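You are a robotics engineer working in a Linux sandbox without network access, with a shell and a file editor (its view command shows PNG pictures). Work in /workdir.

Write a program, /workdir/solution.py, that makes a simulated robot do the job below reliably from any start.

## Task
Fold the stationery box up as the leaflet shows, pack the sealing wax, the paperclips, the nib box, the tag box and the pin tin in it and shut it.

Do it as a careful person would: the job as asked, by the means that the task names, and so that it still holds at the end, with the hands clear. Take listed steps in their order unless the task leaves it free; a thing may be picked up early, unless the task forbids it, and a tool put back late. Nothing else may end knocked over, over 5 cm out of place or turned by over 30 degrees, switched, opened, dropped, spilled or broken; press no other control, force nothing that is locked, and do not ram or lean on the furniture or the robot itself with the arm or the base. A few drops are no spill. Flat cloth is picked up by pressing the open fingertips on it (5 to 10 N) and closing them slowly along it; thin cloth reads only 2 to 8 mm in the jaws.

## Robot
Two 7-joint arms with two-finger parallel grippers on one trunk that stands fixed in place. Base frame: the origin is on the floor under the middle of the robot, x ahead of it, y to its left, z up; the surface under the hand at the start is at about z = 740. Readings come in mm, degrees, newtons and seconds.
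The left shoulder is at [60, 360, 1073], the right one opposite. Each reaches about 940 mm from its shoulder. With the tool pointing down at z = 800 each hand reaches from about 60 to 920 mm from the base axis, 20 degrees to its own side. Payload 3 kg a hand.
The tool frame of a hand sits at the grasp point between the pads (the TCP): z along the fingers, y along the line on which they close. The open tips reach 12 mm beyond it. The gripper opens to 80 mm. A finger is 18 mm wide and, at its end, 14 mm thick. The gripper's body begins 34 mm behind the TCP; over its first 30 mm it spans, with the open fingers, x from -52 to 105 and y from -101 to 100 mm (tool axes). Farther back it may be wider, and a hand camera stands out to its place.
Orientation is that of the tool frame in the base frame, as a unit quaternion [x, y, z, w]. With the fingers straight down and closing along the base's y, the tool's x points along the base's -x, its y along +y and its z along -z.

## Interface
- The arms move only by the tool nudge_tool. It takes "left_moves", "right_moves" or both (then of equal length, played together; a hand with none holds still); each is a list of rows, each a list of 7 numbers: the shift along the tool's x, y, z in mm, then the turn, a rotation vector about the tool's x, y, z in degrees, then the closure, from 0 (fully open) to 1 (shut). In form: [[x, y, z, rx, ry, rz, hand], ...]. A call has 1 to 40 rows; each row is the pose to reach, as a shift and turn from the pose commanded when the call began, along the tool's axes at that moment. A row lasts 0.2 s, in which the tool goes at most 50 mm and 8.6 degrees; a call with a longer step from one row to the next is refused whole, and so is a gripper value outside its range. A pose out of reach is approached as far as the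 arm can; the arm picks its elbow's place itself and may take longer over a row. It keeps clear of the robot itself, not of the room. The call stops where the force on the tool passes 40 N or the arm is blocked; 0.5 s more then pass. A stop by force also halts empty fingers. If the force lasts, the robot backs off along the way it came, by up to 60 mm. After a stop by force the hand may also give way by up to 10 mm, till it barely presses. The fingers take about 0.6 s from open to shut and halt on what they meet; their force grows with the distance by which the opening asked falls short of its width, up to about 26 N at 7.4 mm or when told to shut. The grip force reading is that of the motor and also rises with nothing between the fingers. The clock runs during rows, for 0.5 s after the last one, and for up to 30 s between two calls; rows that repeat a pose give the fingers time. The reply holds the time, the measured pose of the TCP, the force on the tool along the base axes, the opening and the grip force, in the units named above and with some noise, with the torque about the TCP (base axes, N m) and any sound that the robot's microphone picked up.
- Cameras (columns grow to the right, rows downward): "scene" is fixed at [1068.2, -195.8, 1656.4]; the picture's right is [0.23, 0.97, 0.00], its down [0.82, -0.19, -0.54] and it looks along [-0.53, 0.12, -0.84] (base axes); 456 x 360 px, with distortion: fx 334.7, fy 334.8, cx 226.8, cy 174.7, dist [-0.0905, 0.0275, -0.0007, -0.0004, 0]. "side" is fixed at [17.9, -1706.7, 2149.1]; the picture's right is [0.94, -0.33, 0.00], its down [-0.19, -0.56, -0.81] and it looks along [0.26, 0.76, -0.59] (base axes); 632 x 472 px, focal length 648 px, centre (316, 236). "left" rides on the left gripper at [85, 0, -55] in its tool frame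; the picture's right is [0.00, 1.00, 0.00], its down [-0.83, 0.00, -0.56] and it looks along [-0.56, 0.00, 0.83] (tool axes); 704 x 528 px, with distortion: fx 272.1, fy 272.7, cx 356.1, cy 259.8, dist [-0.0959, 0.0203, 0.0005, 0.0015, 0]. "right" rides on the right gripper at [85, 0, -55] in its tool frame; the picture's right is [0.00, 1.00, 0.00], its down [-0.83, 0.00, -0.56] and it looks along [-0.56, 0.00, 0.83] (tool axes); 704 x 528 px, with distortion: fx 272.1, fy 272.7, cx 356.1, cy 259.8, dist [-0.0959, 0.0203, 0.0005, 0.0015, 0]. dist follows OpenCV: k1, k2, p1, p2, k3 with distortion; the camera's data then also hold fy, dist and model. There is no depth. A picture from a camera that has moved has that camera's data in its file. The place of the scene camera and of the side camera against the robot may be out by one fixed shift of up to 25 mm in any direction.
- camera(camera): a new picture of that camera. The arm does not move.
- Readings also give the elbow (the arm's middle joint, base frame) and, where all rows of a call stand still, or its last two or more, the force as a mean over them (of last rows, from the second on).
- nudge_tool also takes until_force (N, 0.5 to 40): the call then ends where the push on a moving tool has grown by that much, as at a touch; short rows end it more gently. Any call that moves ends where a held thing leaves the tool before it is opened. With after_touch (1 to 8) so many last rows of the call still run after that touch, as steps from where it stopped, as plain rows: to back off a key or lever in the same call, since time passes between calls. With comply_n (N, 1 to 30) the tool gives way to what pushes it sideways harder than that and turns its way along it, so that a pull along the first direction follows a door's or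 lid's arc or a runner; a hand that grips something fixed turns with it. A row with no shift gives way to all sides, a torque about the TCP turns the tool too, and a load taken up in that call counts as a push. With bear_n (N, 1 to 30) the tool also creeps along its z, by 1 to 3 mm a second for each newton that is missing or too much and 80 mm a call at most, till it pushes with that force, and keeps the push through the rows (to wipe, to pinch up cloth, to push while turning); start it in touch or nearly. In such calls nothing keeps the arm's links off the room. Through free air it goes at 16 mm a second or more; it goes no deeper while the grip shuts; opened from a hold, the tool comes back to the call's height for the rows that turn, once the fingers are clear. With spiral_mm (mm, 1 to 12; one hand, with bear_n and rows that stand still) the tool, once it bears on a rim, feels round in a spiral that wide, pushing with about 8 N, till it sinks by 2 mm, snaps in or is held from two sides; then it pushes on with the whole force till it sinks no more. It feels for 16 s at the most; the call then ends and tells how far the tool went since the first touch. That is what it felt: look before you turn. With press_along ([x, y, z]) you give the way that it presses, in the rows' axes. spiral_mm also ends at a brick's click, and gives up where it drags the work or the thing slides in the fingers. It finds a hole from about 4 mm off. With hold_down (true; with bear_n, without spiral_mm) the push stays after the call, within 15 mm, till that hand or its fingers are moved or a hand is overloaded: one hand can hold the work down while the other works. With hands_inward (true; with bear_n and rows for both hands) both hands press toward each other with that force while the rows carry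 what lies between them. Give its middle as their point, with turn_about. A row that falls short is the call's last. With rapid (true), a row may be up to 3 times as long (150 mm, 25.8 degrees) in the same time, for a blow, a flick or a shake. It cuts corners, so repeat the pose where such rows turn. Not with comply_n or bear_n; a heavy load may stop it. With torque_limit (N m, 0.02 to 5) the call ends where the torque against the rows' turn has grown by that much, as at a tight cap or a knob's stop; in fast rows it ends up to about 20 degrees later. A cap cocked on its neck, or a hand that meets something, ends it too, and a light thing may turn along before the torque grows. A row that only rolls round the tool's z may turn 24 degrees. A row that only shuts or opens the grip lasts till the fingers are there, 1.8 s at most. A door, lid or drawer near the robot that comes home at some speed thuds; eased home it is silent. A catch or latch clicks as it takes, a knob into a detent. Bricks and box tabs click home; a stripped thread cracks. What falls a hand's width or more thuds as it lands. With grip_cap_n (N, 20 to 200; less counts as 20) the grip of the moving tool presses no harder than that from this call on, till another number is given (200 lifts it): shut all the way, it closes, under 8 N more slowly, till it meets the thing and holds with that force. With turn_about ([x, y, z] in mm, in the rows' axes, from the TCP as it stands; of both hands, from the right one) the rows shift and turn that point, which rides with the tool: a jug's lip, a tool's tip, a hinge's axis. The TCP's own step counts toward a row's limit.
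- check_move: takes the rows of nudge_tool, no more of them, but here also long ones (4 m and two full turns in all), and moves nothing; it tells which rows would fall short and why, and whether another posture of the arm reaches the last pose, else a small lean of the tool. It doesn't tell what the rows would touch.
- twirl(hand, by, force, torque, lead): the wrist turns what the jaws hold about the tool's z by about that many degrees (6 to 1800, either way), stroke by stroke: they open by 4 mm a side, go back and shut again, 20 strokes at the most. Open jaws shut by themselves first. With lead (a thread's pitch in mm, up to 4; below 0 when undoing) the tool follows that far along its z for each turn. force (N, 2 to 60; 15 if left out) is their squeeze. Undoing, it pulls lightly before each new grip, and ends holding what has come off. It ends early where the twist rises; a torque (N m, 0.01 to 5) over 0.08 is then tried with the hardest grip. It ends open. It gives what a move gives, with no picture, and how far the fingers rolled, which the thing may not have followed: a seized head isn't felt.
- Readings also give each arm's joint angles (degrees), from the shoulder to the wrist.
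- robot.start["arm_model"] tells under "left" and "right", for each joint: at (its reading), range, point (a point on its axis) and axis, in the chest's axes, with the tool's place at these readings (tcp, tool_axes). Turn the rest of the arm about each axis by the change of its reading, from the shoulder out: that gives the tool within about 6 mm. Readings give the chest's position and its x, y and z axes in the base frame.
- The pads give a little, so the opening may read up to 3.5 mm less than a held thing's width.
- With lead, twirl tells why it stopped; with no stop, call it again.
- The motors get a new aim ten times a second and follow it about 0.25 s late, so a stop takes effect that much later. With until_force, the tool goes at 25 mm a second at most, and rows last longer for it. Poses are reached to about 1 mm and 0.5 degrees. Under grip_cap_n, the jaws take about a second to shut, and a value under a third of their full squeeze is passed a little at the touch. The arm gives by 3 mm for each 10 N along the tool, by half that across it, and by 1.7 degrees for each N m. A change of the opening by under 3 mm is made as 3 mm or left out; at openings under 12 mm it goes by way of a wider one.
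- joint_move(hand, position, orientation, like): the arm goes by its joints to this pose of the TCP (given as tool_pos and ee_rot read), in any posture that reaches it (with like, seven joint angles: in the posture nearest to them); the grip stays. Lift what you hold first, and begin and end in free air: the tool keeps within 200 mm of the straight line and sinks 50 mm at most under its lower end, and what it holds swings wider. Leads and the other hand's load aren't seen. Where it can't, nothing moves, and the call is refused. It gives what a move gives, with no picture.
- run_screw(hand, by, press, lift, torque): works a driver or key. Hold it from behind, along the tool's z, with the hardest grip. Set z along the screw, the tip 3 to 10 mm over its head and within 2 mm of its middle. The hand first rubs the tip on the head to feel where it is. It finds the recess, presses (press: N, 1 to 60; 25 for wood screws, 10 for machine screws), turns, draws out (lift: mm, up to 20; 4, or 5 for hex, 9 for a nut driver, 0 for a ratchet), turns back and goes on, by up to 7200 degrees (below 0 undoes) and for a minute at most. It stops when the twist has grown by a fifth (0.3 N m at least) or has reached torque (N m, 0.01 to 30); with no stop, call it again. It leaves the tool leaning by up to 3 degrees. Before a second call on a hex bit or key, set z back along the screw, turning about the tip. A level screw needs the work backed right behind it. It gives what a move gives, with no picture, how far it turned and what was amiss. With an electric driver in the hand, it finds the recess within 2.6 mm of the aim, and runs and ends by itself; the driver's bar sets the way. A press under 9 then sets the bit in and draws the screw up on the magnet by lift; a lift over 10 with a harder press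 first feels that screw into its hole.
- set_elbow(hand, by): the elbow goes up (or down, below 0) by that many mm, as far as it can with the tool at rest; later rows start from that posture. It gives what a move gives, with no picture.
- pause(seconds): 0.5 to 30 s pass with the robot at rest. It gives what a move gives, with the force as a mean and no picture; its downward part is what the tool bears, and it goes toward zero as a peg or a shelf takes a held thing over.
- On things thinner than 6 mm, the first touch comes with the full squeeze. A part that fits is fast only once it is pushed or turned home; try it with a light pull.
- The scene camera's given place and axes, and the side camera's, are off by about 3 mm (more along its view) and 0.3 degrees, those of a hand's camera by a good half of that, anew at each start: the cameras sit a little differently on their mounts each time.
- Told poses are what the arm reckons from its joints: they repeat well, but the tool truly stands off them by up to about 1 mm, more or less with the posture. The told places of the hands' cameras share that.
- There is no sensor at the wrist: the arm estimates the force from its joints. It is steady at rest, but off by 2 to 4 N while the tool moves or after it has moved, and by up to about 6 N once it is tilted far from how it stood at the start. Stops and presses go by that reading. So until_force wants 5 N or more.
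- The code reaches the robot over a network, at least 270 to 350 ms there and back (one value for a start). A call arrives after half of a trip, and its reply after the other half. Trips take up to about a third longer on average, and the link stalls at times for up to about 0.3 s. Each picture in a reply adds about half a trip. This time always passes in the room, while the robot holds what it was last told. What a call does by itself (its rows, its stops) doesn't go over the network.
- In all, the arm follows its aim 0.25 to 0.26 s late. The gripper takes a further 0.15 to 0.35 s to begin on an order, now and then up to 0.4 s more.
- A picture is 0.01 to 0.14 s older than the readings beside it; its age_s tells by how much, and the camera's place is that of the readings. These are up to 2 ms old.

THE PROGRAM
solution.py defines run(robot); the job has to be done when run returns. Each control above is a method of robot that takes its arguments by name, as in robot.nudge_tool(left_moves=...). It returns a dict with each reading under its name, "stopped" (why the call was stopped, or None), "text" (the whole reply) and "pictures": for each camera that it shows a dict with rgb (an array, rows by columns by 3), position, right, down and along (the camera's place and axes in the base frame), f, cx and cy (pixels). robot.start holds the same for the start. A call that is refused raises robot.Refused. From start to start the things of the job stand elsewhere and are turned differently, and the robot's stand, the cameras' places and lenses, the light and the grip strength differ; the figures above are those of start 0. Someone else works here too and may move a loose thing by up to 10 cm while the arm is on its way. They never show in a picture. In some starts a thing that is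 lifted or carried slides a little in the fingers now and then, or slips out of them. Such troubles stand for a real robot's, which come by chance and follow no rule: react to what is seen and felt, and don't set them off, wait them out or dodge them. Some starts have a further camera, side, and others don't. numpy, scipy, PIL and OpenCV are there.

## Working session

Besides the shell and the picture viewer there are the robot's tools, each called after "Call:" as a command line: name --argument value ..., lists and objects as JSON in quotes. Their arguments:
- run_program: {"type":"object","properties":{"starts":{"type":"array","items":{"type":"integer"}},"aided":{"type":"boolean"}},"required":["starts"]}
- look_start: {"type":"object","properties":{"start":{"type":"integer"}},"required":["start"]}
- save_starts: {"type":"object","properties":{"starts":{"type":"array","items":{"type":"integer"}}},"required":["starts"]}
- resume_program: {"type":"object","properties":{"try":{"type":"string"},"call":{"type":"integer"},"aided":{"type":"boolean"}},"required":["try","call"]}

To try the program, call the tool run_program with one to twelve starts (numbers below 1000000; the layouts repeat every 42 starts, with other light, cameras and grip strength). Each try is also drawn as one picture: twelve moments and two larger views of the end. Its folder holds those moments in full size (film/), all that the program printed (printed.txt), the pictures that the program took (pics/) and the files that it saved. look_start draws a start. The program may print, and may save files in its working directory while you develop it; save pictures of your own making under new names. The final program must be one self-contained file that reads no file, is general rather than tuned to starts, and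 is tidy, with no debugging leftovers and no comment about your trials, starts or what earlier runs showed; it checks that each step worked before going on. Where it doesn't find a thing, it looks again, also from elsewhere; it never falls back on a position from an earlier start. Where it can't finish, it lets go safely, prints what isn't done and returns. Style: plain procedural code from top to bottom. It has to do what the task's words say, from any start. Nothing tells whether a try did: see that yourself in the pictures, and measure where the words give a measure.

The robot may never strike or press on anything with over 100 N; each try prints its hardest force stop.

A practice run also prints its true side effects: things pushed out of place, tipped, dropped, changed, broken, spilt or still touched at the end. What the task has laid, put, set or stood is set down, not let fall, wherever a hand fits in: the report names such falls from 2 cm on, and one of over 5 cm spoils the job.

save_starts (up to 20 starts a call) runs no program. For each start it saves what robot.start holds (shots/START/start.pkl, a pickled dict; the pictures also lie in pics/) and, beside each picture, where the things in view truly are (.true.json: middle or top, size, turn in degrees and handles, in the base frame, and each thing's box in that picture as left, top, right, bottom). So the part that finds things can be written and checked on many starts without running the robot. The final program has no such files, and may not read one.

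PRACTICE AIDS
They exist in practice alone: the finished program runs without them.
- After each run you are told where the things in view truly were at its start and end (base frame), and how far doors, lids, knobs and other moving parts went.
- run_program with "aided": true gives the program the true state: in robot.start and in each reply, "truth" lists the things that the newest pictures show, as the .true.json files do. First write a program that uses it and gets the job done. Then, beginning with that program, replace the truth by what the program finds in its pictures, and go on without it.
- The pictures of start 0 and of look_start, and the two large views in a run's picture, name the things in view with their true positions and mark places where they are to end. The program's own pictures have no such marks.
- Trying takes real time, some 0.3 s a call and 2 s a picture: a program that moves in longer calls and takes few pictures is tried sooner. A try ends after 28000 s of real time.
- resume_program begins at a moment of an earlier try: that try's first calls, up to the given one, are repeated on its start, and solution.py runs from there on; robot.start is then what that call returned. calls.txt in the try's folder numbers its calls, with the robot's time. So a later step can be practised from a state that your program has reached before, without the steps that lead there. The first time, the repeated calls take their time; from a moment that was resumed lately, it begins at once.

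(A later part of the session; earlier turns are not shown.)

```bash
cd /workdir && ls && wc -l src/*
```

```text
brief.sh
build.py
data.py
dev.py
ed.py
errs.sh
exp.py
exp_049.py
exp_056.py
exp_059.py
exp_061.py
exp_070.py
exp_front.py
exp_front2.py
exp_sides.py
geo.py
last.sh
lay.py
lib.py
lib_old.py
m_drag.py
m_pack.py
m_slip.py
mk.sh
mont.py
packopt.py
pics
runs
shots
solution.py
src
src_077
start0
summ.py
th.py
tl.py
tp.py
tv.py
  171 src/10_model.py
  326 src/20_vision.py
  215 src/30_motion.py
  234 src/40_things.py
   71 src/45_blank.py
  257 src/50_fold.py
  120 src/60_pack.py
   24 src/90_run.py
 1418 total
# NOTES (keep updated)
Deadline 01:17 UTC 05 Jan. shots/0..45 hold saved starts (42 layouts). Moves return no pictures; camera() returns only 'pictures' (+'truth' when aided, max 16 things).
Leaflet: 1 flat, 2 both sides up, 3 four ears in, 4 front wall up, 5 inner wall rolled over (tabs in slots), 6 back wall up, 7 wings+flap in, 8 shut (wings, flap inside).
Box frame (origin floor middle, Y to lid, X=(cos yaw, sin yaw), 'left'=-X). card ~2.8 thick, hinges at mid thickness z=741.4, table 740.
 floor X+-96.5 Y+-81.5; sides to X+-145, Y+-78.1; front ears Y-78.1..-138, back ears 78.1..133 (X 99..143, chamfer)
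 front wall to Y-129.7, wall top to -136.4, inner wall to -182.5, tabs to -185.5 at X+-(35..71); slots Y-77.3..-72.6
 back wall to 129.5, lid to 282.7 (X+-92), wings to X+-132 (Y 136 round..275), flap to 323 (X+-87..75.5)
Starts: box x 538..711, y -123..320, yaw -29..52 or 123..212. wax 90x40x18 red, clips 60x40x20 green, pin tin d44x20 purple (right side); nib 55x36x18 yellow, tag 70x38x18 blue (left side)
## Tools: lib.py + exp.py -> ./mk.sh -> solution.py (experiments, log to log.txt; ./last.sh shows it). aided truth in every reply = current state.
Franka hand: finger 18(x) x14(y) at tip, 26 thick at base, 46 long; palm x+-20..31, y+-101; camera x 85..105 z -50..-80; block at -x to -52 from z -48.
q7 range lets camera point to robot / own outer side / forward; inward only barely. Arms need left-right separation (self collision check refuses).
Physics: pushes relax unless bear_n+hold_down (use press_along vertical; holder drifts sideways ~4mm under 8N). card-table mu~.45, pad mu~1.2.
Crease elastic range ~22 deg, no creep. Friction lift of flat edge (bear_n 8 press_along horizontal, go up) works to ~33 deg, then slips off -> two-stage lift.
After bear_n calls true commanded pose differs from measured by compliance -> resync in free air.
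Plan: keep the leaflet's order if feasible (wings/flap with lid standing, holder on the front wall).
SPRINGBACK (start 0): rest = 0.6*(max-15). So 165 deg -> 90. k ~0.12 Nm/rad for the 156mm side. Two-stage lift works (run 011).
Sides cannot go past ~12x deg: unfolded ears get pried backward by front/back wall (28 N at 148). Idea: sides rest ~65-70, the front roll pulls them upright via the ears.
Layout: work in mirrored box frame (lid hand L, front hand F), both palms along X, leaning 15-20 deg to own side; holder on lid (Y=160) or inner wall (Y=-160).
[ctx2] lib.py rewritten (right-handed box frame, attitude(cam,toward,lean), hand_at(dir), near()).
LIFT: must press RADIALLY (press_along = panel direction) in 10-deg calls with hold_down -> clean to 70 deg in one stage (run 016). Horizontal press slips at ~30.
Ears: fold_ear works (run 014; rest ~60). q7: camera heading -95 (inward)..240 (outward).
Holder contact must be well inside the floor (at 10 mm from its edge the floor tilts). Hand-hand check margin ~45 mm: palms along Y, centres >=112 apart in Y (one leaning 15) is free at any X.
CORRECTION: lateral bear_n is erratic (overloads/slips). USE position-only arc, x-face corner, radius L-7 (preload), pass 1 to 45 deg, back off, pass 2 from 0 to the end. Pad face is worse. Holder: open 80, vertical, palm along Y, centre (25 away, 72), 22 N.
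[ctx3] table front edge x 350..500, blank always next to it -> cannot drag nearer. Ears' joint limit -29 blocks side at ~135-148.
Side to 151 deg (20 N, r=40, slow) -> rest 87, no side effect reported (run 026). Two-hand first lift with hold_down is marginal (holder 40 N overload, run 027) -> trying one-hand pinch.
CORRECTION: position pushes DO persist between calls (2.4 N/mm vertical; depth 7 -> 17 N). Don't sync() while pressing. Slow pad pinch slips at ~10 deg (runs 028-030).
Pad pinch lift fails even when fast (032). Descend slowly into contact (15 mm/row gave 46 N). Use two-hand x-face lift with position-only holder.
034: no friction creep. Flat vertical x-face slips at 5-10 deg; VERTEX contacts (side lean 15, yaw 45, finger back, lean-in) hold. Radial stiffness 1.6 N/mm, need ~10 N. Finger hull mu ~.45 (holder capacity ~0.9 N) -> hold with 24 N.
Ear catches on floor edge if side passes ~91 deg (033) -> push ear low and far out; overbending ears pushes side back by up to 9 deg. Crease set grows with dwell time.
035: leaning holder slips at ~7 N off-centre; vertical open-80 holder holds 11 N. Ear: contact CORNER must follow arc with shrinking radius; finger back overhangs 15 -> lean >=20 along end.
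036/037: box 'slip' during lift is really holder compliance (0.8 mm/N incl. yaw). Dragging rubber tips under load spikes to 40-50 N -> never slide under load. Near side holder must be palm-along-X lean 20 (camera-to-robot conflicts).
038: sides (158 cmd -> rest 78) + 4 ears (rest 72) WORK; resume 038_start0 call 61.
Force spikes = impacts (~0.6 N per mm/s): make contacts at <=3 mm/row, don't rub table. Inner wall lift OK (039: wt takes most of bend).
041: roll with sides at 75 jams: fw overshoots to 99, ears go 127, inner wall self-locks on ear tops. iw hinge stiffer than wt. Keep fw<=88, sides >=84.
[ctx4] dwell>=5s gives rest=0.6*max.
```

```bash
cd /workdir && cat src/10_model.py src/20_vision.py
```

```text
"""Folds the stationery box, packs the five things in it and shuts it.

The hand cameras find the table, the blank and the things. Things that lie in
the way are put aside and the blank is slid square in front of the robot. One
hand then holds the card while the other folds it. Card springs back, so each
crease is bent further than it is to stand. After every step both cameras
measure the box again, and a step that did not take is repeated.

Box frame: the origin is on the table under the middle of the box's floor, y
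runs toward the lid and z up. Lengths are in mm, angles in degrees.
"""
from collections import namedtuple
from functools import partial
from itertools import product
from types import SimpleNamespace

import cv2
import numpy as np
from scipy import ndimage
from scipy.spatial import ConvexHull
from scipy.spatial.transform import Rotation

EX, EY, UP = np.eye(3)
SIDE_OF = {'left': 1, 'right': -1}
TABLE = 740.0
CARD = 2.8

# Hinge lines and panel lengths of the flat blank.
SIDE_X, SIDE_LENGTH = 96.5, 48.5
EAR_Y = 78.1
WALL_Y, WALL_LENGTH = 81.5, 48.1
ROLL_WIDTH = 6.7
LID_Y, LID_LENGTH = 129.5, 153.2
WING_X, WING_LENGTH = 92.0, 40.0
FLAP_Y, FLAP_LENGTH = 282.7, 40.3

# name: parent, a point of the hinge, the way out from the hinge, outline.
# Names that end in + or - are the mirrored panels at positive and negative x.
PANELS = {
    'floor': (None, (0, 0), (0, 1), [(96.5, -81.5), (96.5, 81.5)]),
    'front': ('floor', (0, -81.5), (0, -1), [(97, -81.5), (97, -129.7)]),
    'roll': ('front', (0, -129.7), (0, -1), [(95, -129.7), (95, -136.4)]),
    'inner': ('roll', (0, -136.4), (0, -1), [(94, -136.4), (91, -182.5)]),
    'back': ('floor', (0, 81.5), (0, 1), [(97, 81.5), (97, 129.5)]),
    'lid': ('back', (0, 129.5), (0, 1), [(92, 129.5), (92, 282.7)]),
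    'flap': ('lid', (0, 282.7), (0, 1), [(87, 282.7), (75.5, 323)]),
    'side+': ('floor', (96.5, 0), (1, 0),
              [(96.5, -78.1), (145, -78.1), (145, 78.1), (96.5, 78.1)]),
    'front ear+': ('side+', (0, -78.1), (0, -1),
                   [(99, -78.1), (143, -78.1), (143, -119), (133, -138), (100, -138)]),
    'back ear+': ('side+', (0, 78.1), (0, 1),
                  [(99, 78.1), (143, 78.1), (143, 115), (133, 134), (100, 134)]),
    'tab+': ('inner', (0, -182.5), (0, -1),
             [(35, -182.5), (71, -182.5), (70, -185.5), (36, -185.5)]),
    'wing+': ('lid', (92, 0), (1, 0),
              [(92, 136), (101, 139), (110, 146), (120, 158), (132, 180), (132, 261), (92, 276)]),
}

# name: length, width, height.
THINGS = {
    'sealing wax': (90, 40, 18),
    'paperclips': (60, 40, 20),
    'nib box': (55, 36, 18),
    'tag box': (70, 38, 18),
    'pin tin': (44, 44, 20),
}

# The hand in its own axes: a finger's corners from its pad, and the spans of palm and camera.
FINGER = ((9, 0, 12), (9, 14, 12), (10.5, 23, -17), (10.5, 26, -36), (10.5, 0, -36))
BLOCKS = (((-21, 21), (-101, 101), (-36, -60)), ((-52, 105), (-30, 30), (-49, -80)))

Pose = namedtuple('Pose', 'position axes width')
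Grip = namedtuple('Grip', 'score room size pose')

job = SimpleNamespace()


class Trouble(Exception):
    """A step did not go as it should."""


# ---------------------------------------------------------------- geometry

def vec(*values):
    return np.array(values, float)


def unit(v):
    return v / np.linalg.norm(v)


def cos_sin(angle):
    return np.cos(np.radians(angle)), np.sin(np.radians(angle))


def turn(axis, angle):
    return cv2.Rodrigues(np.radians(angle) * np.array(axis, float))[0]


def panel_name(kind, out):
    return kind + ('+' if out[0] > 0 else '-')


def all_panels():
    """The panels of the whole blank: name, parent, hinge point, hinge axis, corners."""
    panels = []
    for name, (parent, hinge, out, outline) in PANELS.items():
        paired = name.endswith('+')
        if not paired:
            outline = outline + [(-x, y) for x, y in outline]
        for sign, mark in ((1, '+'), (-1, '-'))[:1 + paired]:
            corners = np.array([(sign * x, y, z) for x, y in outline for z in (0, CARD)])
            panels.append((name.replace('+', mark), parent and parent.replace('+', mark),
                           vec(sign * hinge[0], hinge[1], CARD / 2),
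                           np.cross(vec(sign * out[0], out[1], 0), UP), corners))
    return panels


BLANK = all_panels()


def frame_of(state):
    """The origin and axes of the box, or the middle and axes of a thing."""
    axes = turn(UP, state['yaw']) @ turn(EY, state.get('pitch', 0)) @ turn(EX, state.get('bank', 0))
    return vec(state['x'], state['y'], TABLE + state.get('z', 0)), axes


def in_base(state, points):
    origin, axes = frame_of(state)
    return origin + np.array(points) @ axes.T


def in_box(points):
    origin, axes = frame_of(job.box)
    return (points - origin) @ axes


def solids_of(name, state):
    """The corners, in the base frame, of the convex solids that make up the box or a thing."""
    if name in THINGS:
        if name == 'pin tin':
            outline = [cos_sin(angle) for angle in range(0, 360, 15)]
        else:
            outline = [(1, 1), (1, -1), (-1, -1), (-1, 1)]
        return [in_base(state, [vec(x, y, z) * THINGS[name] / 2 for x, y in outline for z in (-1, 1)])]
    frames, solids = {None: frame_of(state)}, []
    for panel, parent, hinge, axis, corners in BLANK:
        origin, axes = frames[parent]
        folded = axes @ turn(axis, state.get(panel, 0))
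        frames[panel] = origin + (axes - folded) @ hinge, folded
        solids.append(frames[panel][0] + corners @ folded.T)
    return solids


def hand_solids(pose):
    """The corners of the two fingers, the palm and the camera."""
    fingers = [[(front * x, side * (pose.width / 2 + y), z) for x, y, z in FINGER for front in (-1, 1)]
               for side in (-1, 1)]
    blocks = [list(product(*spans)) for spans in BLOCKS]
    return [pose.position + np.array(solid) @ pose.axes.T for solid in fingers + blocks]


def room_between(solids, obstacles):
    """How far the solids keep at least from the obstacles' hulls; below 0 if they overlap."""
    def beyond(one, another):
        planes = another.equations
        return (one.points @ planes[:, :3].T + planes[:, 3]).min(axis=0).max()

    return min(max(beyond(hull, obstacle), beyond(obstacle, hull))
               for hull in map(ConvexHull, solids) for obstacle in obstacles)

# ------------------------------------------------------------------ vision

NEAREST = 10
BOX_STEPS = {'x': 8, 'y': 8, 'yaw': 3}
FLAT_STEPS = {'x': 6, 'y': 6, 'yaw': 14}
TUMBLED_STEPS = {**FLAT_STEPS, 'z': 6, 'pitch': 14, 'bank': 14}
CELL = 5
GRID = np.stack(np.meshgrid(np.arange(250., 1100, CELL), np.arange(-750., 950, CELL), TABLE,
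                            indexing='ij'), -1)[:, :, 0]


def table_tint(tint):
    """The commonest colour among the teal pixels."""
    teal = tint[(tint[:, 0] < -0.1) & (tint[:, 1] > tint[:, 0] + 0.03)]
    if len(teal) < 1000:
        raise Trouble('the table is not in view')
    middle = np.median(teal, 0)
    for _ in range(5):
        middle = np.median(teal[np.linalg.norm(teal - middle, axis=1) < 0.15], 0)
    return middle


def make_view(hand, picture, pose):
    """A hand camera's picture without distortion, sorted by colour relative to the table's."""
    lens = np.array([[picture['f'], 0, picture['cx']],
                     [0, picture.get('fy', picture['f']), picture['cy']], [0, 0, 1]])
    rgb = cv2.undistort(np.asarray(picture['rgb'], np.float32), lens,
                        np.array(picture.get('dist', np.zeros(5)), float))
    view = SimpleNamespace(hand=hand, lens=lens, shape=rgb.shape[:2], position=vec(*picture['position']),
                           axes=np.array([picture[key] for key in ('right', 'down', 'along')], float))
    view.clear = cv2.dilate(silhouette(view, hand_solids(pose)[:3]), None, iterations=7) == 0

    logs = np.log(cv2.GaussianBlur(rgb, (0, 0), 1) + 4)
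    tint = logs[..., [0, 2]] - logs[..., [1]]
    if hand not in job.table_tint:
        job.table_tint[hand] = table_tint(tint[view.clear])
    red, blue = np.moveaxis(tint - job.table_tint[hand], -1, 0)
    colours = {
        'table': np.hypot(red, blue) < 0.15,
        'box': (abs(red - 0.68) < 0.23) & (blue + 0.53 * red < 0.13) & (blue + 2 * red > 0.62),
        'sealing wax': (red > 0.85) & (abs(blue + 0.07 * red) < 0.14),
        'paperclips': (red < 0.25) & (blue < -0.17),
        'nib box': (red > 0.3) & (blue < -0.6) & (blue + 2 * red < 0.55),
        'tag box': (red < 0.25) & (blue > 0.3),
        'pin tin': (red > 0.45) & (blue > 0.25),
    }
    view.colours = {name: mask & view.clear for name, mask in colours.items()}
    balanced = (rgb + 4) / np.exp(np.insert(job.table_tint[hand], 1, 0))
    view.contrast = cv2.GaussianBlur(balanced, (0, 0), 0.7).std(axis=2)
    return view


def take_view(hand):
    return make_view(hand, job.robot.camera(camera=hand)['pictures'][hand], measured(hand))


def in_camera(view, points, state=None):
    """Base-frame points in a camera's axes. Keys (hand, 0..5) hold the error of its mount."""
    mount = [(state or {}).get((view.hand, k), job.mount.get((view.hand, k), 0.)) for k in range(6)]
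    return ((points - view.position) @ view.axes.T - mount[:3]) @ turn(mount[3:], 0.1)


def pixels_of(view, seen):
    return seen[..., :2] / np.maximum(seen[..., 2:], NEAREST) * np.diag(view.lens)[:2] + view.lens[:2, 2]


def sample(image, pixels, order=0):
    return ndimage.map_coordinates(image, [pixels[..., 1], pixels[..., 0]], order=order)


def fill(shape, outlines):
    mask = np.zeros(shape, np.uint8)
    for outline in outlines:
        cv2.fillConvexPoly(mask, cv2.convexHull(np.int32(np.round(outline * 16))), 1, shift=4)
    return mask


def parts_in_front(view, solids, state=None):
    """The solids' corners in the camera's axes, and for each solid the weights on them
    that give the corners of its part in front of the camera."""
    seen = in_camera(view, np.vstack(solids), state)
    depth, single, parts = seen[:, 2] - NEAREST, np.eye(len(seen)), []
    for own in np.split(np.arange(len(seen)), np.cumsum([len(solid) for solid in solids])[:-1]):
        front, behind = own[depth[own] > 0], own[depth[own] <= 0]
        cuts = [(depth[a] * single[b] - depth[b] * single[a]) / (depth[a] - depth[b])
                for a in front for b in behind]
        if len(front):
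            parts.append(np.vstack([single[front], *cuts]))
    return seen, parts


def silhouette(view, solids, state=None):
    seen, parts = parts_in_front(view, solids, state)
    return fill(view.shape, [pixels_of(view, part @ seen) for part in parts])


def box_evidence(view):
    """1 where the picture surely shows card, -1 where it surely shows the table."""
    card, table = (cv2.erode(np.float32(view.colours[name]), None) for name in ('box', 'table'))
    return card - table


def thing_evidence(view, name, point):
    """How much each pixel speaks for a thing near the point; nothing where the box hides it."""
    screens = [solid for solid in solids_of('box', job.box)
               if np.prod((np.array([view.position, point]) - solid[0]) @ (solid[1] - solid[0])) < 0]
    hidden = ~view.clear | (silhouette(view, screens) > 0 if screens else False)
    ground = view.colours['box'] | view.colours['table']
    coloured = np.any(list(view.colours.values()), axis=0)
    return np.float32(np.select([hidden, view.colours[name], ground, coloured], [0, 1, -1, 0], 0.3))


def overlap(views, evidence, name, state):
    solids = solids_of(name, state)
    masks = [silhouette(view, solids) for view in views]
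    return sum(cv2.mean(image, mask)[0] * cv2.countNonZero(mask)
               for image, mask in zip(evidence, masks))


def climb(score, guesses, steps, scales=(1, 0.5, 0.25)):
    """The state with the highest score that steps from any of the guesses lead to."""
    summits = []
    for state in guesses:
        best = score(state)
        for scale in scales:
            for _ in range(25):
                before = best
                for key, step in steps.items():
                    for change in (scale * step, -scale * step):
                        trial = {**state, key: state[key] + change}
                        value = score(trial)
                        if value > best + 2:
                            best, state = value, trial
                if best == before:
                    break
        summits.append(state)
    return max(summits, key=score)


def edge_matches(view, state, reach):
    """Points of the box's silhouette, each with the way to the nearest edge in the picture.

    Returns their weights on the panels' corners, their normals and the ways in pixels.
    """
    solids = solids_of('box', state)
    seen, parts = parts_in_front(view, solids, state)
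    weights, normals = [np.zeros((0, len(seen)))], [np.zeros((0, 2))]
    for part in parts:
        outline, depths = pixels_of(view, part @ seen), part @ seen[:, 2]
        hull = cv2.convexHull(np.float32(outline), returnPoints=False).ravel()
        for a, b in zip(hull, np.roll(hull, -1)):
            along = outline[b] - outline[a]
            shares = np.linspace(0, 1, int(np.linalg.norm(along) / 3) + 2)[1:-1, None]
            shares = shares[sample(view.clear.view(np.uint8), outline[a] + shares * along) > 0]
            rows = (1 - shares) / depths[a] * part[a] + shares / depths[b] * part[b]
            weights.append(rows / rows.sum(axis=1, keepdims=True))
            normals.append(np.tile(unit(vec(along[1], -along[0]) + 1e-9), (len(rows), 1)))
    weights, normals = np.vstack(weights), np.vstack(normals)
    points = pixels_of(view, weights @ seen)
    offsets = np.arange(-reach - 4, reach + 4.1, 0.5)
    lines = points[:, None] + offsets[:, None] * normals[:, None]
    card, table = (sample(view.colours[name].view(np.uint8), lines) for name in ('box', 'table'))
    fall = np.maximum(-np.gradient(sample(view.contrast, lines, 1), axis=1), 0)
    strength = fall * np.roll(card, 5, 1) * np.roll(table, -7, 1) * (abs(offsets) <= reach)
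    peak = offsets[np.argmax(strength / (reach + abs(offsets)), axis=1)]
    window = fall ** 2 * (abs(offsets - peak[:, None]) <= 1.5) + 1e-9
    ways = window @ offsets / window.sum(axis=1)
    covered = sample(silhouette(view, solids, state), points + 3 * normals)
    keep = (strength.max(axis=1) > 0.2) & (covered == 0)
    return weights[keep], normals[keep], ways[keep]


def along_normals(views, matches, state):
    corners = np.vstack(solids_of('box', state))
    return np.concatenate([
        (pixels_of(view, weights @ in_camera(view, corners, state)) * normals).sum(axis=1)
        for view, (weights, normals, _) in zip(views, matches)])


def fit_edges(views, state, spreads):
    """Fits the keys of spreads to the box's edges in the views; also tells how many points agree."""
    start, stiffness = state, 1 / np.array(list(spreads.values()), float) ** 2
    for reach in (8, 5, 3, 3):
        matches = [edge_matches(view, state, reach) for view in views]
        ways = np.concatenate([match[2] for match in matches])
        here = along_normals(views, matches, state)
        slopes = np.column_stack([
            10 * (along_normals(views, matches, {**state, key: state[key] + 0.1}) - here)
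            for key in spreads])
        gone = np.array([state[key] - start[key] for key in spreads])
        change = np.zeros(len(spreads))
        for _ in range(5):
            trusted = slopes.T / (1 + ((ways - slopes @ change) * 4 / reach) ** 2)
            change = np.linalg.solve(trusted @ slopes + np.diag(stiffness),
                                     trusted @ ways - stiffness * gone)
        state = {**state, **{key: state[key] + step for key, step in zip(spreads, change)}}
    return state, int((abs(ways - slopes @ change) < 1.5).sum())


def from_above(views, colour=None, height=0):
    """The cells of GRID at which some view shows the colour, or anything, at that height."""
    return np.any([sample(view.colours.get(colour, view.clear).view(np.uint8),
                          pixels_of(view, in_camera(view, GRID + height * UP)))
                   for view in views], axis=0)


def footprint(solids):
    cells = [((solid - GRID[0, 0]) / CELL)[:, 1::-1] for solid in solids]
    return fill(GRID.shape[:2], cells) > 0


def distance_to(cells):
    return CELL * ndimage.distance_transform_edt(~cells) if cells.any() else np.full(cells.shape, 1e3)


def at_points(chart, points):
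    """The values that a chart over GRID has under the points."""
    cells = (points - GRID[0, 0])[:, :2].T / CELL
    return ndimage.map_coordinates(chart, cells, order=1, mode='nearest')


def patches(cells):
    """The connected parts of the cells, largest first."""
    labels, _ = ndimage.label(cells)
    return [labels == k + 1 for k in np.argsort(-np.bincount(labels.ravel())[1:])[:6]]


def find_blank(views):
    """Finds the flat blank, and on its outline how the cameras sit on their mounts."""
    card = patches(ndimage.binary_opening(from_above(views, 'box'), iterations=4))
    if not card or card[0].sum() * CELL ** 2 < 60000:
        raise Trouble('the blank is not in view')
    points = GRID[card[0]]
    long_axis = np.linalg.eigh(np.cov(points.T))[1][:, -1]
    guesses = []
    for to_lid in (long_axis, -long_axis):
        x, y, _ = points.mean(axis=0) - 60 * to_lid
        guesses.append({'x': x, 'y': y, 'yaw': np.degrees(np.arctan2(-to_lid[0], to_lid[1]))})
    covering = partial(overlap, views, [box_evidence(view) for view in views], 'box')
    mount = {(hand, k): 0. for hand in SIDE_OF for k in range(6)}
    state, agreeing = fit_edges(views, {**climb(covering, guesses, BOX_STEPS), **mount},
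                                {**dict.fromkeys(BOX_STEPS, 20), **dict.fromkeys(mount, 0.5)})
    if agreeing < 500:
        raise Trouble('the outline of the blank is unclear')
    job.mount = {key: state.pop(key) for key in mount}
    job.box = state


def find_table(views):
    """Charts how far each cell is from the table's edge and from what stands on the table."""
    bare, blank = from_above(views, 'table'), distance_to(footprint(solids_of('box', job.box))) < 12
    flat = patches(ndimage.binary_opening(bare | blank, iterations=2))[0]
    top = footprint([GRID[ndimage.binary_opening(flat & bare)]])
    covered = top & from_above(views) & ~flat
    job.to_edge = distance_to(~top) - distance_to(top)
    job.to_obstacle = distance_to(ndimage.binary_propagation(
        distance_to(~covered) > 55, mask=ndimage.binary_opening(covered, iterations=4)))


def fit_thing(views, name, guesses, tumbled=False):
    """The state, near one of the guesses, in which the views show the thing; else None.

    If it may have tumbled, a tilted state is taken where that explains the views clearly better.
    """
    evidence = [thing_evidence(view, name, frame_of(guesses[0])[0]) for view in views]
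    covering, scales = partial(overlap, views, evidence, name), (1, 0.5, 0.25, 0.1)
    state = climb(covering, guesses, FLAT_STEPS, scales)
    if tumbled:
        tilted = climb(covering, [{**state, 'z': state['z'] + 15, 'pitch': pitch, 'bank': bank}
                                  for pitch in (-40, 0, 40) for bank in (-60, 0, 60)],
                       TUMBLED_STEPS, scales)
        state = tilted if covering(tilted) > 1.08 * covering(state) else state
    coloured = overlap(views, [np.float32(image == 1) for image in evidence], name, state)
    visible = overlap(views, [np.float32(image != 0) for image in evidence], name, state)
    return state if coloured > 0.15 * visible + 10 else None


def find_thing(views, name, tumbled):
    """Where the thing lies on the table or on the card, or None."""
    length, width, tall = THINGS[name]
    coloured = from_above(views, name, tall) & (job.to_edge > 0) & (job.to_obstacle > 0)
    for patch in patches(ndimage.binary_closing(coloured, iterations=2))[:3]:
        if patch.sum() * CELL ** 2 < 0.12 * length * width:
            break
        x, y, _ = GRID[patch].mean(axis=0)
        z = tall / 2 + CARD * (footprint(solids_of('box', job.box))[patch].mean() > 0.5)
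        state = fit_thing(views, name, [{'x': x, 'y': y, 'z': z, 'yaw': yaw} for yaw in (0, 60, 120)],
                          tumbled)
        if state:
            return state
    return None


def find_things(views, names, tumbled=False):
    """Notes where those of the things lie that the views show; returns the others."""
    found = {name: find_thing(views, name, tumbled) for name in names}
    job.things.update({name: state for name, state in found.items() if state})
    return [name for name in names if not found[name]]


def measure_box(views, expected=None):
    """Fits the box's place, and the angles of the panels that are expected to have moved.

    A panel keeps its expected angle unless the silhouette speaks against that.
    """
    expected, evidence = expected or {}, [box_evidence(view) for view in views]

    def score(state):
        surprise = sum(abs(state[panel] - angle) for panel, angle in expected.items())
        return overlap(views, evidence, 'box', state) - 3 * surprise

    steps = {**BOX_STEPS, **dict.fromkeys(expected, 12)}
    state = climb(score, [{**job.box, **{panel: part * angle for panel, angle in expected.items()}}
                          for part in ((1, 0.6, 0.1) if expected else (1,))], steps)
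    state, agreeing = fit_edges(views, state, {**dict.fromkeys(state, 1), **dict.fromkeys(BOX_STEPS, 5)})
    if agreeing < 60:
        raise Trouble('the outline of the box is unclear')
    job.box = {**job.box, **{key: state[key] for key in steps}}


def look(expected=None):
    """Measures the box with both cameras and returns their views."""
    views = [take_view(hand) for hand in SIDE_OF]
    measure_box(views, expected)
    return views
```

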